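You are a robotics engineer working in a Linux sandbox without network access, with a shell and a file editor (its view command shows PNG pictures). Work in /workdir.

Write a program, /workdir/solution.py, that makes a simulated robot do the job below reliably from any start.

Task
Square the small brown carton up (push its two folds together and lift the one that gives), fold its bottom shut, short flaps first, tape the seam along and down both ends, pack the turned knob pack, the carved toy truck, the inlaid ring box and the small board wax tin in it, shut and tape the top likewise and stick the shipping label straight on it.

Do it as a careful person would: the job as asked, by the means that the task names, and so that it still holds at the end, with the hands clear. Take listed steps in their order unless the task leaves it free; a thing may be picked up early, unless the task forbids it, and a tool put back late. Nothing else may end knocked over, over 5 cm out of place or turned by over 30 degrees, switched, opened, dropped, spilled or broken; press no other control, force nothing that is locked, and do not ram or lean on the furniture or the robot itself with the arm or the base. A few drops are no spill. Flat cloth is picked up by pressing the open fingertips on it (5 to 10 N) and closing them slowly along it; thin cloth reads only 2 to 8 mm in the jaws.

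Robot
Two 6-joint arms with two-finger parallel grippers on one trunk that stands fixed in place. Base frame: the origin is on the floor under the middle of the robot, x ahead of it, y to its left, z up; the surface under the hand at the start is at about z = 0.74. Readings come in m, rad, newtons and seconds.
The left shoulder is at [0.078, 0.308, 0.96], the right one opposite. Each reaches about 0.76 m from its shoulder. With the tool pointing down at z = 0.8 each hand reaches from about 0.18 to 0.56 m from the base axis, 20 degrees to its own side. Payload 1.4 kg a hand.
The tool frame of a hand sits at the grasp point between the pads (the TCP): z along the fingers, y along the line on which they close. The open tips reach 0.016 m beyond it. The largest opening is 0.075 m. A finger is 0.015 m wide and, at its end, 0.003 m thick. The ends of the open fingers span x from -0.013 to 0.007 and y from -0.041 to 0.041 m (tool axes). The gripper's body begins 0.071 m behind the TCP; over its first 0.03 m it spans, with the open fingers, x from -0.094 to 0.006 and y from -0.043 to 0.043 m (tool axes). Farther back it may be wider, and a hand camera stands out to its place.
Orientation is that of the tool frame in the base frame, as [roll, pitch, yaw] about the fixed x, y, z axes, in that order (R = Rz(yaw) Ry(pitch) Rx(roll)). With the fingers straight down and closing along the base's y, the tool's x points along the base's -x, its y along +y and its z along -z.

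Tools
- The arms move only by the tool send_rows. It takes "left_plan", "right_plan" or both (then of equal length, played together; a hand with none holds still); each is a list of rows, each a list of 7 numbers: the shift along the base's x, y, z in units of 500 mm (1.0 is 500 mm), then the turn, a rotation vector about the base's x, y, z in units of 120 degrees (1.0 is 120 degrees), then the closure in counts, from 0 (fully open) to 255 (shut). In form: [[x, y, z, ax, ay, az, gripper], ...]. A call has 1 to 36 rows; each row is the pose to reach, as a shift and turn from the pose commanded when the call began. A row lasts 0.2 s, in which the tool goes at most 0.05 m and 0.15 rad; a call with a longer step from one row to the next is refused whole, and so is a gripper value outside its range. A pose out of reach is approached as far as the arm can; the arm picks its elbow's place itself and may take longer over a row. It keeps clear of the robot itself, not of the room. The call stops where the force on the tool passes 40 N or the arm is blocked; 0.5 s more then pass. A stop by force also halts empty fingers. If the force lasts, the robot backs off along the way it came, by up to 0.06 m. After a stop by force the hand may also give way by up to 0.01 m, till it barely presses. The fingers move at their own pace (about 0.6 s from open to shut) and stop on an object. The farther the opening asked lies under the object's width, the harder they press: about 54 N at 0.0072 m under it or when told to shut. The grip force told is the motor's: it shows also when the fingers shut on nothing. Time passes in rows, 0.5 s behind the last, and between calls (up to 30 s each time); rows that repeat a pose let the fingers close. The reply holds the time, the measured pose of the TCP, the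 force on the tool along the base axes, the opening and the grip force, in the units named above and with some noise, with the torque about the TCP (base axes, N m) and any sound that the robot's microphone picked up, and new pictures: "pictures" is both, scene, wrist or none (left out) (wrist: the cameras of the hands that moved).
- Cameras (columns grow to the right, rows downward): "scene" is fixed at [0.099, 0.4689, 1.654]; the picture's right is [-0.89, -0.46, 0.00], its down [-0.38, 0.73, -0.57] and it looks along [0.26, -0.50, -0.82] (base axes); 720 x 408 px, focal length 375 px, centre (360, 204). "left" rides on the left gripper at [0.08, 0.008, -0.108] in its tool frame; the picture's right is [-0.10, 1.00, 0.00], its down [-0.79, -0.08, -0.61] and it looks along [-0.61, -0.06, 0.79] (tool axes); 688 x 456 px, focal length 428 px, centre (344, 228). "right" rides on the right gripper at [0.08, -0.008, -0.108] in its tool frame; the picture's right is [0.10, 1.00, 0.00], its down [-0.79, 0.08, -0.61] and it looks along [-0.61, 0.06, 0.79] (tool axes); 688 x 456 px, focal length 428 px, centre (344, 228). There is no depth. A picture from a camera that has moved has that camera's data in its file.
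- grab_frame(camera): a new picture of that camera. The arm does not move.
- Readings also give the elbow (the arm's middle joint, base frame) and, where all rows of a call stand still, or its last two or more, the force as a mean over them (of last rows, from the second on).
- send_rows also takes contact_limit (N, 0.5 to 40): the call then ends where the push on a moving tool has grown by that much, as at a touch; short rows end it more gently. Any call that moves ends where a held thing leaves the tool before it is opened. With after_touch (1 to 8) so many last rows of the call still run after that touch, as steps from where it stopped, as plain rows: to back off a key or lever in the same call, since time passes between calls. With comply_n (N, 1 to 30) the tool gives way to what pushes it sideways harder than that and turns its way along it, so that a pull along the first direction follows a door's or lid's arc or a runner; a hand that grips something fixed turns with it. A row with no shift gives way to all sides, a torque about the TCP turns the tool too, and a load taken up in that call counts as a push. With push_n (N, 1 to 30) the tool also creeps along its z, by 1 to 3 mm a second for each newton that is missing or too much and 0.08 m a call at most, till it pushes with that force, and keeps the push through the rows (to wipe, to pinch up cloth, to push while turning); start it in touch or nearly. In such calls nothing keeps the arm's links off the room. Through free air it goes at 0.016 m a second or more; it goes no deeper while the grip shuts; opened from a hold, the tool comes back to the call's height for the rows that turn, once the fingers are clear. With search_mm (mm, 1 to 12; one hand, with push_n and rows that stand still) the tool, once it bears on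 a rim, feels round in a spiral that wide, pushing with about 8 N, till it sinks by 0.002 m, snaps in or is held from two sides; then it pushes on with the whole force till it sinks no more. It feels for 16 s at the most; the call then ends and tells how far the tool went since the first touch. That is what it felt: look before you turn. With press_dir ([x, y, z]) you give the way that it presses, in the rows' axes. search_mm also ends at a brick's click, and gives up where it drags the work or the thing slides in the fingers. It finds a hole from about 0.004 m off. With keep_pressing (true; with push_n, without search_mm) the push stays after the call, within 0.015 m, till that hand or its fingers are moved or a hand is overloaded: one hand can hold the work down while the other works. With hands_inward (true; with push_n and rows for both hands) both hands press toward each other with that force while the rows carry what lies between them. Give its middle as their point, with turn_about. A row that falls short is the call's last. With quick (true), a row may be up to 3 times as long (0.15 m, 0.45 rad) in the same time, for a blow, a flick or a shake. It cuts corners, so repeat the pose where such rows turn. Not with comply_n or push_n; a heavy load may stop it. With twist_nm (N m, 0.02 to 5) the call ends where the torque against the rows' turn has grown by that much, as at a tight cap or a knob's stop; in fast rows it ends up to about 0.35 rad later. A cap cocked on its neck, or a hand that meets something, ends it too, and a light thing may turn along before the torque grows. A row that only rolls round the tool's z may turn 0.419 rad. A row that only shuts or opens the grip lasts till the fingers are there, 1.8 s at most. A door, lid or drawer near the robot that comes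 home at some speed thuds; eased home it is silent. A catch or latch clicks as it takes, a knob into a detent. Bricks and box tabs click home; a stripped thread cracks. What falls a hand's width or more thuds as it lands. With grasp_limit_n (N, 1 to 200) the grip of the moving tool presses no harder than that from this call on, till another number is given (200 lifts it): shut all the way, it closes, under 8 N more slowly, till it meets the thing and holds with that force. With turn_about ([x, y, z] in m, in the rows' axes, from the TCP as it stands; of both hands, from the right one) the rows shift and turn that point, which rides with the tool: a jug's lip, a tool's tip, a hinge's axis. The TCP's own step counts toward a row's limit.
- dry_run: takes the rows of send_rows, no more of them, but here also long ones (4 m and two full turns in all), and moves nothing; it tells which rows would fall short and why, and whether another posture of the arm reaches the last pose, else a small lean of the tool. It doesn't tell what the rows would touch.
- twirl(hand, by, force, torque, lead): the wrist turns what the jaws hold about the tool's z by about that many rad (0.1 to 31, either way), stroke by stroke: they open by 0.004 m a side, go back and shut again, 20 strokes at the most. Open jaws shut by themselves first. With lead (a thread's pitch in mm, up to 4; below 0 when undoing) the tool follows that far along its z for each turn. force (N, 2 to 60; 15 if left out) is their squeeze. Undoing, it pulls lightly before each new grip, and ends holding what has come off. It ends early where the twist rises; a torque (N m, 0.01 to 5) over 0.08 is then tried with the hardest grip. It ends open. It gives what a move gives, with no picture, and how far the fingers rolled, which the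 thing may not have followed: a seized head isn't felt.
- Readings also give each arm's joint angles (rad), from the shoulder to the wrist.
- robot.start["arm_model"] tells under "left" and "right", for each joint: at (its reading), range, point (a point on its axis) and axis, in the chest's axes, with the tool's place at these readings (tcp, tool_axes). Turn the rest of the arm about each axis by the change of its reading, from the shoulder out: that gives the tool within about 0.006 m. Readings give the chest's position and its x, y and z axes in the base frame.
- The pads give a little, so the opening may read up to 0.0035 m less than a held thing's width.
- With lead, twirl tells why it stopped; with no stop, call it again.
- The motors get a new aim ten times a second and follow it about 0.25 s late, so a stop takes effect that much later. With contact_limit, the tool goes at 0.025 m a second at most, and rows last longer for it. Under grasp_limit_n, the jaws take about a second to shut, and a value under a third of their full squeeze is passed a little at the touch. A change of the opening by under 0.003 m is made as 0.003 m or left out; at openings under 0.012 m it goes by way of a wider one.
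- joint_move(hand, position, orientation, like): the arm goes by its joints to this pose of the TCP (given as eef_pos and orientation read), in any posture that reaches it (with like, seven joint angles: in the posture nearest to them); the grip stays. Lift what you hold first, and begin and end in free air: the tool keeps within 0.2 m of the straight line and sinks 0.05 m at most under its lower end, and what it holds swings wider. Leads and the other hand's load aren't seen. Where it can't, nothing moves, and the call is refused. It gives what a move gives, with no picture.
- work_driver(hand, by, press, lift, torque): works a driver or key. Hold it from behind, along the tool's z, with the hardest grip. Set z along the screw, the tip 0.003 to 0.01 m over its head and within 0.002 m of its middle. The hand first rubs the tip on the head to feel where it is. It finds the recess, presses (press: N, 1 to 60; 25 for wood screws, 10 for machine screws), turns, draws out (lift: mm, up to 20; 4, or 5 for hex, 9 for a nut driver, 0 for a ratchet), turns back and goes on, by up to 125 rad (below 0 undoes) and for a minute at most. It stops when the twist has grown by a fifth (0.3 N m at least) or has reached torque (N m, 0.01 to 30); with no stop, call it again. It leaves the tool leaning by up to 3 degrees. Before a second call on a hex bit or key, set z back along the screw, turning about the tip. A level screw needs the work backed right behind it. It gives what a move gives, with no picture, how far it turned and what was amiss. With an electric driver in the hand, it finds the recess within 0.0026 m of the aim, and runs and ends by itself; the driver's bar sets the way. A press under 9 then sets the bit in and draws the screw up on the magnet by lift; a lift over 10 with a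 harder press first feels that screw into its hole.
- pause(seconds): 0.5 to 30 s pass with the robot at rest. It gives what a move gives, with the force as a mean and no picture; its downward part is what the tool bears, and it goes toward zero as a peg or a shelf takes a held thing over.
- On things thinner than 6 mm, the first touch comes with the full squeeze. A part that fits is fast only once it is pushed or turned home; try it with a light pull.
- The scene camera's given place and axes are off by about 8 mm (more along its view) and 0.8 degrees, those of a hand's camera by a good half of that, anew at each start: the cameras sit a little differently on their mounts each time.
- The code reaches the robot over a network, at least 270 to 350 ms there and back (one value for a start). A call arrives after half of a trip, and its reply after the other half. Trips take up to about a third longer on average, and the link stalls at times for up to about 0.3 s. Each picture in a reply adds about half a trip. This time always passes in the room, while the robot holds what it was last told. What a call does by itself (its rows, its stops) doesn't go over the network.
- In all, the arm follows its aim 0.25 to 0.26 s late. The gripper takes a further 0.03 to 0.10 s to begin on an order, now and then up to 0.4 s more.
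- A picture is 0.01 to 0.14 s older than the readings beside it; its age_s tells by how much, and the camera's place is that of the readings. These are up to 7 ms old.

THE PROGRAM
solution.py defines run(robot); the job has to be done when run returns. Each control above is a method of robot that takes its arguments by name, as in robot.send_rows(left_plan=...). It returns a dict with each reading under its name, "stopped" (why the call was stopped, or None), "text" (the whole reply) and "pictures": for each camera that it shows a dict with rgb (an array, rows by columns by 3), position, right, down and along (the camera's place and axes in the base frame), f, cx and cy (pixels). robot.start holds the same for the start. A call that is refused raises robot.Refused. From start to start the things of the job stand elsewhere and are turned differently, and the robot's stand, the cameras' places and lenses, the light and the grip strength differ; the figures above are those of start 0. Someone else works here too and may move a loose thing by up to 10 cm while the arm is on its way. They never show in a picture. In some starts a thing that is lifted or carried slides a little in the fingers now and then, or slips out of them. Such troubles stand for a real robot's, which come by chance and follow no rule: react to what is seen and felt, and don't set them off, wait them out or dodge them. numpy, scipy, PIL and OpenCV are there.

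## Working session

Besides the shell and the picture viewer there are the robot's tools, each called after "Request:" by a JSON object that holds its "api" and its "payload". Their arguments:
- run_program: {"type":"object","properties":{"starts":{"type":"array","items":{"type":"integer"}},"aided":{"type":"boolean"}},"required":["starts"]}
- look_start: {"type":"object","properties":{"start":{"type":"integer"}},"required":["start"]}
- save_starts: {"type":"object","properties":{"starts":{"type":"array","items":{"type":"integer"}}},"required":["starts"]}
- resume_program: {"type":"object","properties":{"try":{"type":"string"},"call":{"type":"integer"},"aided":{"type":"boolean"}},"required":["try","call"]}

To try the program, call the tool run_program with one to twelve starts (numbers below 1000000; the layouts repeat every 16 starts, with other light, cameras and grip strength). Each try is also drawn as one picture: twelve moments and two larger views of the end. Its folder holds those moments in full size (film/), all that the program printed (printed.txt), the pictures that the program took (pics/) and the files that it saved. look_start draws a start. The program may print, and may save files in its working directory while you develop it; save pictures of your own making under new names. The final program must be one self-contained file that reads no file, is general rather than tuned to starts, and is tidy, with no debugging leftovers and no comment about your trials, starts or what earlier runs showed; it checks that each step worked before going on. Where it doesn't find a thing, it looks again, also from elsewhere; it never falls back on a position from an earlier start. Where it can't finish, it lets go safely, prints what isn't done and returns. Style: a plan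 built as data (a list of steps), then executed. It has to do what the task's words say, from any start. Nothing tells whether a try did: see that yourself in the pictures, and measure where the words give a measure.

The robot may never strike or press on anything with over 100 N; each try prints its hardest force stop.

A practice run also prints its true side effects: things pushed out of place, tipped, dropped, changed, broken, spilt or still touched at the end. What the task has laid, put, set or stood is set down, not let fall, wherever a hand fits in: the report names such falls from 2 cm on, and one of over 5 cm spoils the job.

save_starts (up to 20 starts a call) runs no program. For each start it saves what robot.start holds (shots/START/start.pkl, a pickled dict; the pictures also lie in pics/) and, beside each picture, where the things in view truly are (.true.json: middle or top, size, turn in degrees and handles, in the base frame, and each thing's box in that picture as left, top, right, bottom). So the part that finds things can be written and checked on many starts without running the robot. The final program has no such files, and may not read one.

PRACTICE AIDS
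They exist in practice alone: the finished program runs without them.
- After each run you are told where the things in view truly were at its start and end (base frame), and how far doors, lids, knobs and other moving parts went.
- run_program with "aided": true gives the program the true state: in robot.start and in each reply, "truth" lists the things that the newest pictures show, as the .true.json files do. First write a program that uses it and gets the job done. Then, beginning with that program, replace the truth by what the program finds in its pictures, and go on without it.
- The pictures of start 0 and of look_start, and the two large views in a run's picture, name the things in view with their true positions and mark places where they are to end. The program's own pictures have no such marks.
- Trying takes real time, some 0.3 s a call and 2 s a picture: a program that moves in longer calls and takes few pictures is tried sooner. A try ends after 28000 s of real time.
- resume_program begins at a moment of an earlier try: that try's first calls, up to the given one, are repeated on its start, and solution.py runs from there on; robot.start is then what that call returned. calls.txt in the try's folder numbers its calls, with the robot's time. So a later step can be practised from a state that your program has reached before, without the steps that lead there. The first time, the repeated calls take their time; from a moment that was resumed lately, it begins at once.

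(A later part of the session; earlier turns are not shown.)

Request:
{"api": "run_program", "payload": {"starts": [201,212,213,214,215,216,218,219,220,221,222,223]}}

```text
start 201: the program ran to its end; ended at 2506 s after 958 calls; force stops 0; side effects: none; picture: runs/108_start201/film.png
truly, at the start (base frame, m): small brown carton middle [0.464, -0.133, 0.742], turned -95.0 degrees; turned knob pack middle [0.32, 0.332, 0.758], turned -18.0 degrees; small brown carton inside top [0.419, -0.129, 0.818], turned -95.0 degrees; carved toy truck middle [0.323, 0.158, 0.759], turned -51.0 degrees; inlaid ring box middle [0.426, 0.146, 0.759], turned -104.0 degrees; small board wax tin middle [0.573, 0.263, 0.755], turned -50.0 degrees; shipping label middle [0.575, 0.106, 0.815], turned -115.0 degrees; small brown carton left bottom flap middle [0.382, -0.091, 0.748], turned to 0.0 degrees (shut 90.0, open 0.0); small brown carton front bottom flap middle [0.375, -0.125, 0.742], turned to 0.0 degrees (shut 90.0, open 0.0); small brown carton left wall middle [0.467, -0.098, 0.748], turned to 2.0 degrees (shut 90.0, open 0.0); small brown carton back bottom flap middle [0.362, -0.274, 0.751], turned to 0.0 degrees (shut 90.0, open 0.0); small brown carton left top flap middle [0.552, -0.106, 0.748], turned to 0.0 degrees (shut 90.0, open 0.0); small brown carton back wall middle [0.45, -0.283, 0.751], turned to 178.0 degrees (shut 90.0, open 0.0); small brown carton front top flap middle [0.552, -0.141, 0.742], turned to 0.0 degrees (shut 90.0, open 0.0); label feeder middle [0.599, 0.095, 0.777], turned -115.0 degrees; small brown carton back top flap middle [0.538, -0.291, 0.751], turned to 0.0 degrees (shut 90.0, open 0.0)
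truly, at the end (base frame, m): small brown carton middle [0.461, -0.074, 0.792], turned -38.0 degrees; shipping label middle [0.575, 0.106, 0.815], turned -115.0 degrees; small brown carton left top flap middle [0.358, -0.089, 0.839], turned to 90.0 degrees (shut 90.0, open 0.0); small brown carton front top flap middle [0.437, -0.104, 0.843], turned to 90.3 degrees (shut 90.0, open 0.0); small brown carton back top flap middle [0.393, -0.168, 0.843], turned to 90.2 degrees (shut 90.0, open 0.0); small brown carton left wall middle [0.327, -0.067, 0.792], turned to 88.2 degrees (shut 90.0, open 0.0); small brown carton right top flap middle [0.472, -0.182, 0.839], turned to 90.0 degrees (shut 90.0, open 0.0); small brown carton back wall middle [0.369, -0.198, 0.792], turned to 91.8 degrees (shut 90.0, open 0.0); small brown carton right wall middle [0.503, -0.205, 0.792], turned to 88.2 degrees (shut 90.0, open 0.0); label feeder middle [0.599, 0.095, 0.777], turned -115.0 degrees; carton leaflet middle [0.815, -0.155, 0.873], turned -90.0 degrees
truly, parts that move: small brown carton left bottom flap turns from 90 (shut) to 0 (open) degrees: 0 at the start, 0 to 157.1 on the way, 89.7 at the end; small brown carton front bottom flap turns from 90 (shut) to 0 (open) degrees: 0 at the start, -1.8 to 90.4 on the way, 90 at the end; small brown carton left wall turns from 90 (shut) to 0 (open) degrees: 2 at the start, 2 to 135 on the way, 88.2 at the end; small brown carton back bottom flap turns from 90 (shut) to 0 (open) degrees: 0 at the start, -9.4 to 90.5 on the way, 90 at the end; small brown carton left top flap turns from 90 (shut) to 0 (open) degrees: 0 at the start, 0 to 135.1 on the way, 90 at the end; small brown carton back wall turns from 90 (shut) to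 0 (open) degrees: 178 at the start, 45 to 178 on the way, 91.8 at the end; small brown carton front top flap turns from 90 (shut) to 0 (open) degrees: 0 at the start, -9.8 to 90.3 on the way, 90.3 at the end; small brown carton back top flap turns from 90 (shut) to 0 (open) degrees: 0 at the start, -0.4 to 90.3 on the way, 90.2 at the end
FAILED 15 tape the top #958: the tape does not lie as it should

start 212: the program ran to its end; ended at 2394 s after 961 calls; force stops 7, the hardest at 40 N; side effects: none; picture: runs/108_start212/film.png
truly, at the start (base frame, m): turned knob pack middle [0.507, 0.102, 0.758], turned 6.0 degrees; small brown carton inside top [0.513, -0.194, 0.818], turned -120.0 degrees; carved toy truck middle [0.375, 0.083, 0.759], turned -32.0 degrees; inlaid ring box middle [0.643, 0.096, 0.759], turned 84.0 degrees; small board wax tin middle [0.384, -0.074, 0.755], turned 106.0 degrees; shipping label middle [0.706, -0.079, 0.815], turned -91.0 degrees; small brown carton back bottom flap middle [0.399, -0.301, 0.751], turned to 0.0 degrees (shut 90.0, open 0.0); small brown carton front bottom flap middle [0.475, -0.172, 0.742], turned to 0.0 degrees (shut 90.0, open 0.0); small brown carton back wall middle [0.475, -0.346, 0.751], turned to 178.0 degrees (shut 90.0, open 0.0); small brown carton left bottom flap middle [0.496, -0.143, 0.748], turned to 0.0 degrees (shut 90.0, open 0.0); small brown carton left wall middle [0.569, -0.186, 0.748], turned to 2.0 degrees (shut 90.0, open 0.0); small brown carton back top flap middle [0.552, -0.391, 0.751], turned to 0.0 degrees (shut 90.0, open 0.0); small brown carton front top flap middle [0.628, -0.261, 0.742], turned to 0.0 degrees (shut 90.0, open 0.0); small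 brown carton left top flap middle [0.642, -0.229, 0.748], turned to 0.0 degrees (shut 90.0, open 0.0)
truly, at the end (base frame, m): small brown carton middle [0.474, -0.041, 0.792], turned -44.0 degrees; shipping label middle [0.795, -0.111, 0.815], turned -111.0 degrees; small brown carton left top flap middle [0.371, -0.046, 0.839], turned to 90.8 degrees (shut 90.0, open 0.0); small brown carton back top flap middle [0.398, -0.128, 0.843], turned to 90.2 degrees (shut 90.0, open 0.0); small brown carton left wall middle [0.342, -0.02, 0.792], turned to 87.7 degrees (shut 90.0, open 0.0); small brown carton front top flap middle [0.447, -0.068, 0.843], turned to 90.3 degrees (shut 90.0, open 0.0); small brown carton back wall middle [0.371, -0.155, 0.792], turned to 92.3 degrees (shut 90.0, open 0.0); small brown carton right top flap middle [0.474, -0.151, 0.839], turned to 90.2 degrees (shut 90.0, open 0.0); small brown carton left bottom flap middle [0.371, -0.046, 0.745], turned to 89.7 degrees (shut 90.0, open 0.0); small brown carton right wall middle [0.503, -0.176, 0.792], turned to 87.7 degrees (shut 90.0, open 0.0)
truly, parts that move: small brown carton back bottom flap turns from 90 (shut) to 0 (open) degrees: 0 at the start, -9 to 90.4 on the way, 90 at the end; small brown carton front bottom flap turns from 90 (shut) to 0 (open) degrees: 0 at the start, -1.7 to 90.4 on the way, 90 at the end; small brown carton back wall turns from 90 (shut) to 0 (open) degrees: 178 at the start, 45 to 178 on the way, 92.3 at the end; small brown carton left bottom flap turns from 90 (shut) to 0 (open) degrees: 0 at the start, 0 to 149.5 on the way, 89.7 at the end; small brown carton left wall turns from 90 (shut) to 0 (open) degrees: 2 at the start, 2 to 135 on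 the way, 87.7 at the end; small brown carton back top flap turns from 90 (shut) to 0 (open) degrees: 0 at the start, 0 to 90.4 on the way, 90.2 at the end; small brown carton front top flap turns from 90 (shut) to 0 (open) degrees: 0 at the start, -12.5 to 90.3 on the way, 90.3 at the end; small brown carton left top flap turns from 90 (shut) to 0 (open) degrees: 0 at the start, 0 to 151.4 on the way, 90.8 at the end
FAILED 17 stick the label on #961: the left arm cannot reach [ 0.746 -0.096  0.825]

start 213: the program ran to its end; ended at 1990 s after 799 calls; force stops 0; side effects: none; picture: runs/108_start213/film.png
truly, at the start (base frame, m): turned knob pack middle [0.393, 0.264, 0.758], turned 19.0 degrees; small brown carton inside top [0.321, -0.202, 0.818], turned -100.0 degrees; carved toy truck middle [0.366, 0.133, 0.759], turned -175.0 degrees; inlaid ring box middle [0.39, -0.049, 0.759], turned 95.0 degrees; small board wax tin middle [0.306, 0.038, 0.755], turned 174.0 degrees; shipping label middle [0.52, 0.082, 0.815], turned -101.0 degrees; small brown carton left wall middle [0.371, -0.176, 0.748], turned to 2.0 degrees (shut 90.0, open 0.0); small brown carton left bottom flap middle [0.287, -0.161, 0.748], turned to 0.0 degrees (shut 90.0, open 0.0); small brown carton front bottom flap middle [0.277, -0.195, 0.742], turned to 0.0 degrees (shut 90.0, open 0.0); small brown carton left top flap middle [0.455, -0.191, 0.748], turned to 0.0 degrees (shut 90.0, open 0.0); small brown carton front top flap middle [0.452, -0.226, 0.742], turned to 0.0 degrees (shut 90.0, open 0.0); small brown carton back wall middle [0.338, -0.358, 0.751], turned to 178.0 degrees (shut 90.0, open 0.0); small brown carton back bottom flap middle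 [0.251, -0.342, 0.751], turned to 0.0 degrees (shut 90.0, open 0.0); small brown carton back top flap middle [0.426, -0.374, 0.751], turned to 0.0 degrees (shut 90.0, open 0.0); label feeder middle [0.545, 0.077, 0.777], turned -101.0 degrees; red tape gun middle [0.469, -0.523, 0.769], turned 13.0 degrees
truly, at the end (base frame, m): small brown carton middle [0.461, -0.063, 0.792], turned -40.0 degrees; shipping label middle [0.415, -0.125, 0.845], turned -129.0 degrees; red tape gun middle [0.464, -0.521, 0.769], turned 13.0 degrees; small brown carton back wall middle [0.368, -0.185, 0.792], turned to 92.3 degrees (shut 90.0, open 0.0); small brown carton back top flap middle [0.392, -0.155, 0.843], turned to 90.2 degrees (shut 90.0, open 0.0); small brown carton right top flap middle [0.47, -0.172, 0.839], turned to 89.9 degrees (shut 90.0, open 0.0); small brown carton right wall middle [0.5, -0.195, 0.792], turned to 87.7 degrees (shut 90.0, open 0.0); small brown carton left top flap middle [0.359, -0.076, 0.839], turned to 89.9 degrees (shut 90.0, open 0.0); small brown carton front top flap middle [0.437, -0.092, 0.843], turned to 90.2 degrees (shut 90.0, open 0.0); small brown carton left wall middle [0.328, -0.052, 0.792], turned to 87.7 degrees (shut 90.0, open 0.0)
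truly, parts that move: small brown carton left wall turns from 90 (shut) to 0 (open) degrees: 2 at the start, 2 to 135 on the way, 87.7 at the end; small brown carton left bottom flap turns from 90 (shut) to 0 (open) degrees: 0 at the start, 0 to 149.6 on the way, 89.7 at the end; small brown carton front bottom flap turns from 90 (shut) to 0 (open) degrees: 0 at the start, -2.9 to 90.4 on the way, 90 at the end; small brown carton left top flap turns from 90 (shut) to 0 (open) degrees: 0 at the start, 0 to 147.2 on the way, 89.9 at the end; small brown carton front top flap turns from 90 (shut) to 0 (open) degrees: 0 at the start, -14.9 to 90.3 on the way, 90.2 at the end; small brown carton back wall turns from 90 (shut) to 0 (open) degrees: 178 at the start, 45 to 178 on the way, 92.3 at the end; small brown carton back bottom flap turns from 90 (shut) to 0 (open) degrees: 0 at the start, -10.1 to 90.4 on the way, 90 at the end; small brown carton back top flap turns from 90 (shut) to 0 (open) degrees: 0 at the start, -0.9 to 90.3 on the way, 90.2 at the end
done

start 214: the program ran to its end; ended at 2623 s after 1059 calls; force stops 0; side effects: none; picture: runs/108_start214/film.png
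truly, at the start (base frame, m): small brown carton middle [0.414, -0.129, 0.742], turned -28.0 degrees; turned knob pack middle [0.58, 0.222, 0.758], turned -155.0 degrees; small brown carton inside top [0.393, -0.168, 0.818], turned -28.0 degrees; carved toy truck middle [0.362, 0.194, 0.759], turned -80.0 degrees; inlaid ring box middle [0.465, 0.209, 0.759], turned 36.0 degrees; small board wax tin middle [0.345, 0.081, 0.755], turned -18.0 degrees; shipping label middle [0.529, 0.071, 0.815], turned -108.0 degrees; small brown carton left bottom flap middle [0.343, -0.188, 0.748], turned to 0.0 degrees (shut 90.0, open 0.0); small brown carton left wall middle [0.383, -0.113, 0.748], turned to 2.0 degrees (shut 90.0, open 0.0); small brown carton front bottom flap middle [0.373, -0.208, 0.742], turned to 0.0 degrees (shut 90.0, open 0.0); small brown carton left top flap middle [0.422, -0.037, 0.748], turned to 0.0 degrees (shut 90.0, open 0.0); small brown carton front top flap middle [0.455, -0.05, 0.742], turned to 0.0 degrees (shut 90.0, open 0.0); label feeder middle [0.554, 0.063, 0.777], turned -108.0 degrees; small brown carton back bottom flap middle [0.506, -0.277, 0.751], turned to 0.0 degrees (shut 90.0, open 0.0); small brown carton back wall middle [0.547, -0.198, 0.751], turned to 178.0 degrees (shut 90.0, open 0.0); small brown carton back top flap middle [0.588, -0.119, 0.751], turned to 0.0 degrees (shut 90.0, open 0.0)
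truly, at the end (base frame, m): small brown carton middle [0.477, -0.072, 0.792], turned -39.0 degrees; shipping label middle [0.431, -0.132, 0.845], turned -128.0 degrees; small brown carton back wall middle [0.384, -0.194, 0.792], turned to 92.1 degrees (shut 90.0, open 0.0); red tape gun middle [0.478, -0.54, 0.769], turned 8.0 degrees; small brown carton back top flap middle [0.408, -0.164, 0.843], turned to 90.2 degrees (shut 90.0, open 0.0); small brown carton right top flap middle [0.487, -0.18, 0.839], turned to 90.0 degrees (shut 90.0, open 0.0); small brown carton right wall middle [0.517, -0.204, 0.792], turned to 87.9 degrees (shut 90.0, open 0.0); small brown carton left top flap middle [0.374, -0.085, 0.838], turned to 91.8 degrees (shut 90.0, open 0.0); small brown carton front top flap middle [0.453, -0.101, 0.843], turned to 90.3 degrees (shut 90.0, open 0.0); small brown carton left wall middle [0.344, -0.062, 0.792], turned to 87.9 degrees (shut 90.0, open 0.0)
truly, parts that move: small brown carton left bottom flap turns from 90 (shut) to 0 (open) degrees: 0 at the start, 0 to 153 on the way, 89.7 at the end; small brown carton left wall turns from 90 (shut) to 0 (open) degrees: 2 at the start, 2 to 135 on the way, 87.9 at the end; small brown carton front bottom flap turns from 90 (shut) to 0 (open) degrees: 0 at the start, -1.8 to 90.4 on the way, 90 at the end; small brown carton left top flap turns from 90 (shut) to 0 (open) degrees: 0 at the start, -1.3 to 152.4 on the way, 91.8 at the end; small brown carton front top flap turns from 90 (shut) to 0 (open) degrees: 0 at the start, -27.4 to 90.4 on the way, 90.3 at the end; small brown carton back bottom flap turns from 90 (shut) to 0 (open) degrees: 0 at the start, -8.7 to 90.5 on the way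, 90 at the end; small brown carton back wall turns from 90 (shut) to 0 (open) degrees: 178 at the start, 45 to 178 on the way, 92.1 at the end; small brown carton back top flap turns from 90 (shut) to 0 (open) degrees: 0 at the start, -0.8 to 90.4 on the way, 90.2 at the end
done

start 215: the program ran to its end; ended at 2033 s after 832 calls; force stops 0; side effects: none; picture: runs/108_start215/film.png
truly, at the start (base frame, m): small brown carton middle [0.423, -0.136, 0.742], turned -75.0 degrees; turned knob pack middle [0.542, 0.285, 0.758], turned -17.0 degrees; small brown carton inside top [0.38, -0.148, 0.818], turned -75.0 degrees; carved toy truck middle [0.421, 0.213, 0.759], turned -109.0 degrees; inlaid ring box middle [0.457, 0.074, 0.759], turned -75.0 degrees; small board wax tin middle [0.356, 0.052, 0.755], turned -132.0 degrees; shipping label middle [0.64, 0.112, 0.815], turned -67.0 degrees; small brown carton left bottom flap middle [0.332, -0.125, 0.748], turned to 0.0 degrees (shut 90.0, open 0.0); small brown carton front bottom flap middle [0.338, -0.16, 0.742], turned to 0.0 degrees (shut 90.0, open 0.0); small brown carton left wall middle [0.414, -0.102, 0.748], turned to 2.0 degrees (shut 90.0, open 0.0); small brown carton back bottom flap middle [0.377, -0.304, 0.751], turned to 0.0 degrees (shut 90.0, open 0.0); small brown carton left top flap middle [0.496, -0.08, 0.748], turned to 0.0 degrees (shut 90.0, open 0.0); small brown carton front top flap middle [0.509, -0.112, 0.742], turned to 0.0 degrees (shut 90.0, open 0.0); small brown carton back wall middle [0.463, -0.28, 0.751], turned to 178.0 degrees (shut 90.0, open 0.0); small brown carton back top flap middle [0.549, -0.257, 0.751], turned to 0.0 degrees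 (shut 90.0, open 0.0); label feeder middle [0.664, 0.123, 0.777], turned -67.0 degrees
truly, at the end (base frame, m): small brown carton middle [0.462, -0.06, 0.792], turned -37.0 degrees; shipping label middle [0.419, -0.122, 0.845], turned -126.0 degrees; small brown carton back wall middle [0.372, -0.185, 0.792], turned to 91.0 degrees (shut 90.0, open 0.0); small brown carton back top flap middle [0.395, -0.154, 0.843], turned to 90.0 degrees (shut 90.0, open 0.0); small brown carton right top flap middle [0.476, -0.167, 0.839], turned to 89.7 degrees (shut 90.0, open 0.0); small brown carton right wall middle [0.507, -0.189, 0.792], turned to 89.0 degrees (shut 90.0, open 0.0); red tape gun middle [0.578, -0.43, 0.769], turned 19.0 degrees; small brown carton left top flap middle [0.358, -0.078, 0.839], turned to 89.7 degrees (shut 90.0, open 0.0); small brown carton front top flap middle [0.439, -0.091, 0.843], turned to 90.0 degrees (shut 90.0, open 0.0); small brown carton left wall middle [0.327, -0.056, 0.792], turned to 89.0 degrees (shut 90.0, open 0.0)
truly, parts that move: small brown carton left bottom flap turns from 90 (shut) to 0 (open) degrees: 0 at the start, 0 to 154.5 on the way, 89.8 at the end; small brown carton front bottom flap turns from 90 (shut) to 0 (open) degrees: 0 at the start, -2.4 to 90.6 on the way, 90 at the end; small brown carton left wall turns from 90 (shut) to 0 (open) degrees: 2 at the start, 2 to 135 on the way, 89 at the end; small brown carton back bottom flap turns from 90 (shut) to 0 (open) degrees: 0 at the start, -10.2 to 90.5 on the way, 90 at the end; small brown carton left top flap turns from 90 (shut) to 0 (open) degrees: 0 at the start, 0 to 136.3 on the way, 89.7 at the end; small brown carton front top flap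 turns from 90 (shut) to 0 (open) degrees: 0 at the start, -17.3 to 90.1 on the way, 90 at the end; small brown carton back wall turns from 90 (shut) to 0 (open) degrees: 178 at the start, 45 to 178 on the way, 91 at the end; small brown carton back top flap turns from 90 (shut) to 0 (open) degrees: 0 at the start, -0.7 to 90.3 on the way, 90 at the end
done

start 216: the simulator could not run this start; take another

start 218: the program ran to its end; ended at 2150 s after 864 calls; force stops 0; side effects: none; picture: runs/108_start218/film.png
truly, at the start (base frame, m): small brown carton middle [0.448, -0.163, 0.742], turned 2.0 degrees; turned knob pack middle [0.471, 0.086, 0.758], turned -10.0 degrees; small brown carton inside top [0.45, -0.208, 0.818], turned 2.0 degrees; carved toy truck middle [0.35, 0.192, 0.759], turned -113.0 degrees; inlaid ring box middle [0.432, 0.17, 0.759], turned 179.0 degrees; small board wax tin middle [0.433, 0.332, 0.755], turned -27.0 degrees; shipping label middle [0.592, 0.081, 0.815], turned -125.0 degrees; small brown carton left wall middle [0.413, -0.165, 0.748], turned to 2.0 degrees (shut 90.0, open 0.0); small brown carton left bottom flap middle [0.416, -0.249, 0.748], turned to 0.0 degrees (shut 90.0, open 0.0); small brown carton left top flap middle [0.409, -0.08, 0.748], turned to 0.0 degrees (shut 90.0, open 0.0); small brown carton front bottom flap middle [0.451, -0.252, 0.742], turned to 0.0 degrees (shut 90.0, open 0.0); small brown carton front top flap middle [0.444, -0.074, 0.742], turned to 0.0 degrees (shut 90.0, open 0.0); red tape gun middle [0.459, -0.375, 0.769], turned 2.0 degrees; small brown carton back wall middle [0.597, -0.157, 0.751], turned to 178.0 degrees (shut 90.0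, open 0.0); small brown carton back bottom flap middle [0.601, -0.245, 0.751], turned to 0.0 degrees (shut 90.0, open 0.0); small brown carton back top flap middle [0.594, -0.068, 0.751], turned to 0.0 degrees (shut 90.0, open 0.0)
truly, at the end (base frame, m): small brown carton middle [0.471, -0.051, 0.792], turned -38.0 degrees; shipping label middle [0.43, -0.111, 0.845], turned -126.0 degrees; red tape gun middle [0.453, -0.378, 0.769], turned 2.0 degrees; small brown carton back wall middle [0.382, -0.177, 0.792], turned to 92.4 degrees (shut 90.0, open 0.0); small brown carton back top flap middle [0.405, -0.147, 0.843], turned to 90.2 degrees (shut 90.0, open 0.0); small brown carton right top flap middle [0.484, -0.16, 0.839], turned to 90.0 degrees (shut 90.0, open 0.0); small brown carton right wall middle [0.515, -0.182, 0.792], turned to 87.6 degrees (shut 90.0, open 0.0); small brown carton left top flap middle [0.369, -0.068, 0.838], turned to 91.0 degrees (shut 90.0, open 0.0); small brown carton front top flap middle [0.447, -0.082, 0.843], turned to 90.3 degrees (shut 90.0, open 0.0)
truly, parts that move: small brown carton left wall turns from 90 (shut) to 0 (open) degrees: 2 at the start, 2 to 135 on the way, 87.6 at the end; small brown carton left bottom flap turns from 90 (shut) to 0 (open) degrees: 0 at the start, 0 to 161.9 on the way, 89.7 at the end; small brown carton left top flap turns from 90 (shut) to 0 (open) degrees: 0 at the start, 0 to 150.9 on the way, 91 at the end; small brown carton front bottom flap turns from 90 (shut) to 0 (open) degrees: 0 at the start, -2.9 to 90.5 on the way, 90 at the end; small brown carton front top flap turns from 90 (shut) to 0 (open) degrees: 0 at the start, -11.5 to 90.4 on the way, 90.3 at the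 end; small brown carton back wall turns from 90 (shut) to 0 (open) degrees: 178 at the start, 45 to 178 on the way, 92.4 at the end; small brown carton back bottom flap turns from 90 (shut) to 0 (open) degrees: 0 at the start, -8.8 to 90.5 on the way, 90 at the end; small brown carton back top flap turns from 90 (shut) to 0 (open) degrees: 0 at the start, 0 to 90.4 on the way, 90.2 at the end
done

start 219: the program ran to its end; ended at 2126 s after 863 calls; force stops 0; side effects: none; picture: runs/108_start219/film.png
truly, at the start (base frame, m): turned knob pack middle [0.455, 0.115, 0.758], turned -174.0 degrees; small brown carton inside top [0.275, -0.224, 0.818], turned -85.0 degrees; carved toy truck middle [0.394, 0.197, 0.759], turned -9.0 degrees; inlaid ring box middle [0.397, -0.007, 0.759], turned 8.0 degrees; small board wax tin middle [0.55, 0.129, 0.755], turned 169.0 degrees; shipping label middle [0.543, -0.017, 0.815], turned -75.0 degrees; small brown carton left wall middle [0.317, -0.185, 0.748], turned to 2.0 degrees (shut 90.0, open 0.0); small brown carton left top flap middle [0.401, -0.179, 0.748], turned to 0.0 degrees (shut 90.0, open 0.0); small brown carton left bottom flap middle [0.232, -0.192, 0.748], turned to 0.0 degrees (shut 90.0, open 0.0); small brown carton front top flap middle [0.408, -0.213, 0.742], turned to 0.0 degrees (shut 90.0, open 0.0); small brown carton front bottom flap middle [0.231, -0.227, 0.742], turned to 0.0 degrees (shut 90.0, open 0.0); small brown carton back wall middle [0.332, -0.37, 0.751], turned to 178.0 degrees (shut 90.0, open 0.0); small brown carton back top flap middle [0.42, -0.363, 0.751], turned to 0.0 degrees (shut 90.0, open 0.0); small brown carton back bottom flap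 middle [0.243, -0.377, 0.751], turned to 0.0 degrees (shut 90.0, open 0.0); label feeder middle [0.568, -0.01, 0.777], turned -75.0 degrees
truly, at the end (base frame, m): small brown carton middle [0.426, -0.104, 0.792], turned -32.0 degrees; shipping label middle [0.382, -0.17, 0.845], turned -122.0 degrees; small brown carton back wall middle [0.344, -0.235, 0.792], turned to 90.4 degrees (shut 90.0, open 0.0); small brown carton back top flap middle [0.365, -0.203, 0.843], turned to 90.1 degrees (shut 90.0, open 0.0); small brown carton right top flap middle [0.447, -0.209, 0.839], turned to 89.9 degrees (shut 90.0, open 0.0); small brown carton left top flap middle [0.323, -0.13, 0.839], turned to 89.9 degrees (shut 90.0, open 0.0); small brown carton right wall middle [0.48, -0.229, 0.792], turned to 89.6 degrees (shut 90.0, open 0.0); red tape gun middle [0.48, -0.62, 0.769], turned 4.0 degrees; small brown carton front top flap middle [0.405, -0.137, 0.843], turned to 90.2 degrees (shut 90.0, open 0.0); small brown carton left wall middle [0.29, -0.11, 0.792], turned to 89.6 degrees (shut 90.0, open 0.0)
truly, parts that move: small brown carton left wall turns from 90 (shut) to 0 (open) degrees: 2 at the start, 2 to 134.4 on the way, 89.6 at the end; small brown carton left top flap turns from 90 (shut) to 0 (open) degrees: 0 at the start, 0 to 142.2 on the way, 89.9 at the end; small brown carton left bottom flap turns from 90 (shut) to 0 (open) degrees: 0 at the start, 0 to 154.9 on the way, 89.7 at the end; small brown carton front top flap turns from 90 (shut) to 0 (open) degrees: 0 at the start, -18.3 to 90.3 on the way, 90.2 at the end; small brown carton front bottom flap turns from 90 (shut) to 0 (open) degrees: 0 at the start, -2.3 to 90.5 on the way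, 90 at the end; small brown carton back wall turns from 90 (shut) to 0 (open) degrees: 178 at the start, 45.6 to 178 on the way, 90.4 at the end; small brown carton back top flap turns from 90 (shut) to 0 (open) degrees: 0 at the start, -0.2 to 90.3 on the way, 90.1 at the end; small brown carton back bottom flap turns from 90 (shut) to 0 (open) degrees: 0 at the start, -8.6 to 90.5 on the way, 90 at the end
done

start 220: the program ran to its end; ended at 2614 s after 1034 calls; force stops 0; side effects: none; picture: runs/108_start220/film.png
truly, at the start (base frame, m): turned knob pack middle [0.512, 0.284, 0.758], turned 112.0 degrees; small brown carton inside top [0.361, -0.237, 0.818], turned -1.0 degrees; carved toy truck middle [0.283, 0.239, 0.759], turned 55.0 degrees; inlaid ring box middle [0.346, 0.079, 0.759], turned -87.0 degrees; small board wax tin middle [0.411, 0.236, 0.755], turned -77.0 degrees; shipping label middle [0.503, 0.092, 0.815], turned -118.0 degrees; label feeder middle [0.526, 0.08, 0.777], turned -118.0 degrees; small brown carton left wall middle [0.327, -0.192, 0.748], turned to 2.0 degrees (shut 90.0, open 0.0); small brown carton left top flap middle [0.328, -0.107, 0.748], turned to 0.0 degrees (shut 90.0, open 0.0); small brown carton left bottom flap middle [0.326, -0.277, 0.748], turned to 0.0 degrees (shut 90.0, open 0.0); small brown carton front top flap middle [0.363, -0.104, 0.742], turned to 0.0 degrees (shut 90.0, open 0.0); small brown carton front bottom flap middle [0.361, -0.282, 0.742], turned to 0.0 degrees (shut 90.0, open 0.0); small brown carton back wall middle [0.512, -0.195, 0.751], turned to 178.0 degrees (shut 90.0, open 0.0); small brown carton back top flap middle [0.513, -0.106, 0.751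], turned to 0.0 degrees (shut 90.0, open 0.0); small brown carton back bottom flap middle [0.511, -0.284, 0.751], turned to 0.0 degrees (shut 90.0, open 0.0); small brown carton right top flap middle [0.548, -0.11, 0.744], turned to -0.0 degrees (shut 90.0, open 0.0)
truly, at the end (base frame, m): small brown carton middle [0.464, -0.068, 0.792], turned -45.0 degrees; shipping label middle [0.409, -0.121, 0.845], turned -134.0 degrees; red tape gun middle [0.427, -0.5, 0.769], turned 14.0 degrees; small brown carton back wall middle [0.359, -0.18, 0.792], turned to 92.3 degrees (shut 90.0, open 0.0); small brown carton back top flap middle [0.386, -0.153, 0.843], turned to 90.1 degrees (shut 90.0, open 0.0); small brown carton right top flap middle [0.463, -0.177, 0.839], turned to 90.0 degrees (shut 90.0, open 0.0); small brown carton right wall middle [0.49, -0.203, 0.792], turned to 87.7 degrees (shut 90.0, open 0.0); small brown carton front top flap middle [0.437, -0.095, 0.843], turned to 90.3 degrees (shut 90.0, open 0.0); small brown carton left top flap middle [0.361, -0.071, 0.838], turned to 91.5 degrees (shut 90.0, open 0.0)
truly, parts that move: small brown carton left wall turns from 90 (shut) to 0 (open) degrees: 2 at the start, 2 to 135 on the way, 87.7 at the end; small brown carton left top flap turns from 90 (shut) to 0 (open) degrees: 0 at the start, 0 to 153 on the way, 91.5 at the end; small brown carton left bottom flap turns from 90 (shut) to 0 (open) degrees: 0 at the start, 0 to 164.9 on the way, 89.7 at the end; small brown carton front top flap turns from 90 (shut) to 0 (open) degrees: 0 at the start, -12.6 to 90.4 on the way, 90.3 at the end; small brown carton front bottom flap turns from 90 (shut) to 0 (open) degrees: 0 at the start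, -1.9 to 90.6 on the way, 90 at the end; small brown carton back wall turns from 90 (shut) to 0 (open) degrees: 178 at the start, 45 to 178 on the way, 92.3 at the end; small brown carton back top flap turns from 90 (shut) to 0 (open) degrees: 0 at the start, 0 to 90.4 on the way, 90.1 at the end; small brown carton back bottom flap turns from 90 (shut) to 0 (open) degrees: 0 at the start, -9.2 to 90.4 on the way, 90 at the end
done

start 221: the program ran to its end; ended at 1905 s after 777 calls; force stops 0; side effects: none; picture: runs/108_start221/film.png
truly, at the start (base frame, m): small brown carton middle [0.418, -0.194, 0.742], turned -73.0 degrees; turned knob pack middle [0.492, 0.197, 0.758], turned -53.0 degrees; small brown carton inside top [0.375, -0.207, 0.818], turned -73.0 degrees; carved toy truck middle [0.309, 0.204, 0.759], turned 162.0 degrees; inlaid ring box middle [0.356, 0.04, 0.759], turned 169.0 degrees; small board wax tin middle [0.272, 0.062, 0.755], turned 69.0 degrees; shipping label middle [0.509, 0.012, 0.815], turned -59.0 degrees; small brown carton left bottom flap middle [0.326, -0.185, 0.748], turned to 0.0 degrees (shut 90.0, open 0.0); small brown carton front bottom flap middle [0.333, -0.22, 0.742], turned to 0.0 degrees (shut 90.0, open 0.0); small brown carton left wall middle [0.408, -0.161, 0.748], turned to 2.0 degrees (shut 90.0, open 0.0); small brown carton back bottom flap middle [0.376, -0.364, 0.751], turned to 0.0 degrees (shut 90.0, open 0.0); small brown carton back wall middle [0.461, -0.338, 0.751], turned to 178.0 degrees (shut 90.0, open 0.0); small brown carton left top flap middle [0.489, -0.136, 0.748], turned to 0.0 degrees (shut 90.0, open 0.0); small brown carton front top flap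 middle [0.503, -0.169, 0.742], turned to 0.0 degrees (shut 90.0, open 0.0); small brown carton back top flap middle [0.546, -0.312, 0.751], turned to 0.0 degrees (shut 90.0, open 0.0); label feeder middle [0.531, 0.025, 0.777], turned -59.0 degrees
truly, at the end (base frame, m): shipping label middle [0.419, -0.185, 0.845], turned -133.0 degrees; small brown carton back top flap middle [0.397, -0.216, 0.843], turned to 90.2 degrees (shut 90.0, open 0.0); small brown carton back wall middle [0.371, -0.244, 0.792], turned to 92.4 degrees (shut 90.0, open 0.0); red tape gun middle [0.379, -0.577, 0.769], turned 8.0 degrees; small brown carton right top flap middle [0.474, -0.236, 0.839], turned to 90.0 degrees (shut 90.0, open 0.0); small brown carton right wall middle [0.503, -0.26, 0.792], turned to 87.6 degrees (shut 90.0, open 0.0); small brown carton front top flap middle [0.444, -0.154, 0.843], turned to 90.3 degrees (shut 90.0, open 0.0)
truly, parts that move: small brown carton left bottom flap turns from 90 (shut) to 0 (open) degrees: 0 at the start, 0 to 153.7 on the way, 89.7 at the end; small brown carton front bottom flap turns from 90 (shut) to 0 (open) degrees: 0 at the start, -2.5 to 90.4 on the way, 90 at the end; small brown carton left wall turns from 90 (shut) to 0 (open) degrees: 2 at the start, 2 to 133.8 on the way, 87.6 at the end; small brown carton back bottom flap turns from 90 (shut) to 0 (open) degrees: 0 at the start, -9.6 to 90.4 on the way, 90 at the end; small brown carton back wall turns from 90 (shut) to 0 (open) degrees: 178 at the start, 46.2 to 178 on the way, 92.4 at the end; small brown carton left top flap turns from 90 (shut) to 0 (open) degrees: 0 at the start, 0 to 149.7 on the way, 90.3 at the end; small brown carton front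 top flap turns from 90 (shut) to 0 (open) degrees: 0 at the start, -16.7 to 90.3 on the way, 90.3 at the end; small brown carton back top flap turns from 90 (shut) to 0 (open) degrees: 0 at the start, 0 to 90.3 on the way, 90.2 at the end
done

start 222: the program ran to its end; ended at 2051 s after 813 calls; force stops 0; side effects: none; picture: runs/108_start222/film.png
truly, at the start (base frame, m): small brown carton middle [0.316, -0.078, 0.742], turned -58.0 degrees; turned knob pack middle [0.352, 0.357, 0.758], turned 138.0 degrees; small brown carton inside top [0.278, -0.102, 0.818], turned -58.0 degrees; carved toy truck middle [0.207, 0.358, 0.759], turned -7.0 degrees; inlaid ring box middle [0.36, 0.177, 0.759], turned 94.0 degrees; small board wax tin middle [0.265, 0.121, 0.755], turned 78.0 degrees; shipping label middle [0.498, 0.173, 0.815], turned -102.0 degrees; small brown carton left wall middle [0.298, -0.048, 0.748], turned to 2.0 degrees (shut 90.0, open 0.0); small brown carton left bottom flap middle [0.226, -0.093, 0.748], turned to 0.0 degrees (shut 90.0, open 0.0); small brown carton front bottom flap middle [0.241, -0.125, 0.742], turned to 0.0 degrees (shut 90.0, open 0.0); small brown carton left top flap middle [0.37, -0.004, 0.748], turned to 0.0 degrees (shut 90.0, open 0.0); small brown carton front top flap middle [0.392, -0.032, 0.742], turned to 0.0 degrees (shut 90.0, open 0.0); small brown carton back wall middle [0.395, -0.206, 0.751], turned to 178.0 degrees (shut 90.0, open 0.0); small brown carton back bottom flap middle [0.32, -0.253, 0.751], turned to 0.0 degrees (shut 90.0, open 0.0); small brown carton back top flap middle [0.471, -0.159, 0.751], turned to 0.0 degrees (shut 90.0, open 0.0); label feeder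 middle [0.523, 0.168, 0.777], turned -102.0 degrees
truly, at the end (base frame, m): small brown carton middle [0.473, -0.045, 0.792], turned -42.0 degrees; shipping label middle [0.426, -0.104, 0.845], turned -132.0 degrees; red tape gun middle [0.358, -0.431, 0.769], turned -30.0 degrees; small brown carton back wall middle [0.375, -0.164, 0.792], turned to 92.4 degrees (shut 90.0, open 0.0); small brown carton back top flap middle [0.4, -0.135, 0.843], turned to 90.2 degrees (shut 90.0, open 0.0); small brown carton right top flap middle [0.478, -0.155, 0.839], turned to 90.1 degrees (shut 90.0, open 0.0); small brown carton right wall middle [0.507, -0.179, 0.792], turned to 87.6 degrees (shut 90.0, open 0.0); label feeder middle [0.523, 0.167, 0.777], turned -102.0 degrees; small brown carton left top flap middle [0.369, -0.054, 0.835], turned to 96.1 degrees (shut 90.0, open 0.0); small brown carton front top flap middle [0.447, -0.074, 0.843], turned to 90.3 degrees (shut 90.0, open 0.0)
truly, parts that move: small brown carton left wall turns from 90 (shut) to 0 (open) degrees: 2 at the start, 2 to 135 on the way, 87.6 at the end; small brown carton left bottom flap turns from 90 (shut) to 0 (open) degrees: 0 at the start, 0 to 153.5 on the way, 89.7 at the end; small brown carton front bottom flap turns from 90 (shut) to 0 (open) degrees: 0 at the start, -3 to 90.4 on the way, 90 at the end; small brown carton left top flap turns from 90 (shut) to 0 (open) degrees: 0 at the start, 0 to 159.7 on the way, 96.1 at the end; small brown carton front top flap turns from 90 (shut) to 0 (open) degrees: 0 at the start, -9.8 to 90.4 on the way, 90.3 at the end; small brown carton back wall turns from 90 (shut) to 0 (open) degrees: 178 at the start, 45 to 178 on the way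, 92.4 at the end; small brown carton back bottom flap turns from 90 (shut) to 0 (open) degrees: 0 at the start, -9.3 to 90.4 on the way, 90 at the end; small brown carton back top flap turns from 90 (shut) to 0 (open) degrees: 0 at the start, -0.9 to 90.4 on the way, 90.2 at the end
done

start 223: the program ran to its end; ended at 1762 s after 747 calls; force stops 0; side effects: none; picture: runs/108_start223/film.png
truly, at the start (base frame, m): turned knob pack middle [0.485, 0.249, 0.758], turned -161.0 degrees; small brown carton inside top [0.393, -0.082, 0.818], turned -100.0 degrees; carved toy truck middle [0.359, 0.179, 0.759], turned 120.0 degrees; inlaid ring box middle [0.45, 0.106, 0.759], turned -100.0 degrees; small board wax tin middle [0.312, 0.304, 0.755], turned 66.0 degrees; shipping label middle [0.597, 0.139, 0.815], turned -103.0 degrees; small brown carton front bottom flap middle [0.35, -0.075, 0.742], turned to 0.0 degrees (shut 90.0, open 0.0); small brown carton left bottom flap middle [0.359, -0.041, 0.748], turned to 0.0 degrees (shut 90.0, open 0.0); small brown carton back bottom flap middle [0.324, -0.222, 0.751], turned to 0.0 degrees (shut 90.0, open 0.0); small brown carton left wall middle [0.443, -0.055, 0.748], turned to 2.0 degrees (shut 90.0, open 0.0); small brown carton back wall middle [0.412, -0.237, 0.751], turned to 178.0 degrees (shut 90.0, open 0.0); small brown carton left top flap middle [0.527, -0.07, 0.748], turned to 0.0 degrees (shut 90.0, open 0.0); small brown carton front top flap middle [0.525, -0.105, 0.742], turned to 0.0 degrees (shut 90.0, open 0.0); small brown carton back top flap middle [0.499, -0.253, 0.751], turned to 0.0 degrees (shut 90.0, open 0.0)
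truly, at the end (base frame, m): small brown carton middle [0.476, -0.049, 0.792], turned -42.0 degrees; shipping label middle [0.423, -0.108, 0.845], turned -131.0 degrees; red tape gun middle [0.509, -0.475, 0.769], turned -22.0 degrees; small brown carton back wall middle [0.372, -0.163, 0.792], turned to 89.3 degrees (shut 90.0, open 0.0); small brown carton back top flap middle [0.398, -0.134, 0.843], turned to 90.2 degrees (shut 90.0, open 0.0); small brown carton right top flap middle [0.48, -0.155, 0.839], turned to 90.0 degrees (shut 90.0, open 0.0); small brown carton right wall middle [0.508, -0.181, 0.792], turned to 90.7 degrees (shut 90.0, open 0.0); small brown carton left top flap middle [0.369, -0.057, 0.837], turned to 93.4 degrees (shut 90.0, open 0.0); small brown carton front top flap middle [0.451, -0.078, 0.843], turned to 90.3 degrees (shut 90.0, open 0.0)
truly, parts that move: small brown carton front bottom flap turns from 90 (shut) to 0 (open) degrees: 0 at the start, -1.6 to 90.6 on the way, 90 at the end; small brown carton left bottom flap turns from 90 (shut) to 0 (open) degrees: 0 at the start, 0 to 155.6 on the way, 89.7 at the end; small brown carton back bottom flap turns from 90 (shut) to 0 (open) degrees: 0 at the start, -9.5 to 90.6 on the way, 90 at the end; small brown carton left wall turns from 90 (shut) to 0 (open) degrees: 2 at the start, 2 to 135 on the way, 90.7 at the end; small brown carton back wall turns from 90 (shut) to 0 (open) degrees: 178 at the start, 45 to 178 on the way, 89.3 at the end; small brown carton left top flap turns from 90 (shut) to 0 (open) degrees: 0 at the start, 0 to 155.8 on the way, 93.4 at the end; small brown carton front top flap turns from 90 (shut) to 0 (open) degrees: 0 at the start, -16.1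 to 90.5 on the way, 90.3 at the end; small brown carton back top flap turns from 90 (shut) to 0 (open) degrees: 0 at the start, 0 to 90.5 on the way, 90.2 at the end
done
```

```bash
cd /workdir && cp bak/solution_2220.py solution.py && for d in runs/108_*; do echo "== ${d#runs/108_start}" $(grep -h "heard taken\|^  wall\|^  tape \|TROUBLE" $d/log.txt | sed 's/ *heard //; s/taken/t/; s/along/a/; s/laid/l/; s/True/1/g; s/False/0/g; s/facing/f/; s/edges/e/; s/ #[0-9]* f/ f/; s/TROUBLE //; s/the tape does not lie as it should/X/; s/  tape \[.*\]/|/' | cut -c1-70); done; grep -h "^20 \|^14 " runs/108_*/log.txt | cut -c1-70 | grep "^20"
python3 - <<'E'
import cv2,glob,numpy as np
rows=[]
for d in sorted(glob.glob('/workdir/runs/108_*')):
    ims=[cv2.resize(cv2.imread(f),(115,76),interpolation=cv2.INTER_AREA) for f in sorted(glob.glob(d+'/wall_*.png'))][:13]
    if not ims: continue
    t=np.zeros((76,40,3),'uint8'); cv2.putText(t,d[-3:],(2,40),0,.55,(255,255,255),1)
    rows.append(np.hstack([t]+ims+[ims[0]*0]*(13-len(ims))))
cv2.imwrite('/workdir/pics/a.png',np.vstack(rows))
E
```

```text
== 201 t1 a1 l1 | wall-1 f0.78 e0.23 wall+1 f0.52 e0.15 t1 a1 l0 | wall-1 f0.82 e0.27 wall+1 f0.36 e0.17 #649 tape: X t1 a0 l0 | wall-1 f0.79 e0.24 wall+1 f0.42 e0.15 #723 tape: X t1 a0 l0 | wall-1 f0.73 e0.20 wall+1 f0.45 e0.14 #801 tape: X t1 a1 l0 | wall-1 f0.80 e0.26 wall+1 f0.42 e0.16 #868 tape: X t1 a0 l0 | wall-1 f0.80 e0.19 wall+1 f0.43 e0.13 #946 tape: X
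== 212 fold_long: a long flap does not stay folded t1 a1 l1 | wall-1 f0.81 e0.33 wall+1 f0.46 e0.18 t1 a1 l1 | wall-1 f0.84 e0.59 wall+1 f0.45 e0.10 #758 label: the left arm cannot reach [ 0.688 -0.048 0.825] #821 label: the label cannot be t #877 label: the label cannot be t #929 label: the left arm cannot reach [ 0.746 -0.063 0.825] #949 label: the left arm cannot reach [ 0.746 -0.096 0.825]
== 213 t1 a1 l1 | wall-1 f0.81 e0.17 wall+1 f0.47 e0.13 t1 a1 l1 | wall-1 f0.80 e0.15 wall+1 f0.47 e0.12
== 214 #263 tape: the right hand was stopped on its way t1 a1 l1 | wall-1 f0.79 e0.18 wall+1 f0.41 e0.13 #516 stand_up: the flap is not between the fingers #534 stand_up: the flap is not between the fingers #553 stand_up: the flap is not between the fingers t1 a1 l1 | wall-1 f0.80 e0.16 wall+1 f0.36 e0.19
== 215 t1 a1 l1 | wall-1 f0.84 e0.51 wall+1 f0.41 e0.12 t1 a1 l1 | wall-1 f0.75 e0.59 wall+1 f0.42 e0.13
== 216 t1 a1 l1 | wall-1 f0.80 e0.17 wall+1 f0.56 e0.17 t1 a1 l0 | wall-1 f0.77 e0.20 wall+1 f0.53 e0.12 #681 tape: X t1 a1 l0 | wall-1 f0.83 e0.31 wall+1 f0.53 e0.14 #763 tape: X t1 a1 l0 | wall-1 f0.82 e0.17 wall+1 f0.54 e0.13 #882 label: the controller broke the call off; the robot may have mo #886 let_go: the controller broke the call off; the robot may have m #886 see_carton: the controller broke the call off; the robot may ha #886 label: the controller broke the call off; the robot may have mo
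== 218 t1 a1 l1 | wall-1 f0.76 e0.36 wall+1 f0.43 e0.13 t1 a1 l1 | wall-1 f0.77 e0.17 wall+1 f0.50 e0.12
== 219 t1 a1 l1 | wall-1 f0.84 e0.35 wall+1 f0.53 e0.14 fold_long: a long flap does not stay folded t1 a1 l1 | wall-1 f0.74 e0.17 wall+1 f0.39 e0.13 #700 label: the label cannot be t
== 220 t1 a1 l0 | wall-1 f0.79 e0.03 wall-1 f0.78 e0.03 wall-1 f0.77 e0.03 wall+1 f0.52 e0.23 #327 tape: X t1 a1 l1 | wall-1 f0.77 e0.18 wall+1 f0.49 e0.22 t1 a1 l1 | wall-1 f0.77 e0.18 wall+1 f0.55 e0.17 #787 label: the label cannot be t #851 label: the label cannot be t
== 221 t1 a1 l1 | wall-1 f0.80 e0.16 wall+1 f0.37 e0.17 t1 a1 l1 | wall-1 f0.75 e0.15 wall+1 f0.57 e0.14
== 222 t1 a1 l1 | wall-1 f0.75 e0.18 wall+1 f0.52 e0.14 t1 a1 l1 | wall-1 f0.83 e0.20 wall+1 f0.56 e0.14
== 223 t1 a1 l1 | wall-1 f0.80 e0.28 wall+1 f0.45 e0.17 t1 a1 l1 | wall-1 f0.80 e0.15 wall+1 f0.38 e0.13
20 take the hands clear #798 cpu0 real2377 m294 
20 take the hands clear #1056 cpu0 real3406 m295 
20 take the hands clear #832 cpu0 real2498 m322 
20 take the hands clear #864 cpu0 real2485 m280 
20 take the hands clear #863 cpu0 real2434 m296 
20 take the hands clear #1034 cpu0 real2791 m294 
20 take the hands clear #776 cpu0 real2286 m366 
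20 take the hands clear #813 cpu0 real2420 m343 
20 take the hands clear #745 cpu0 real2096 m296 
```

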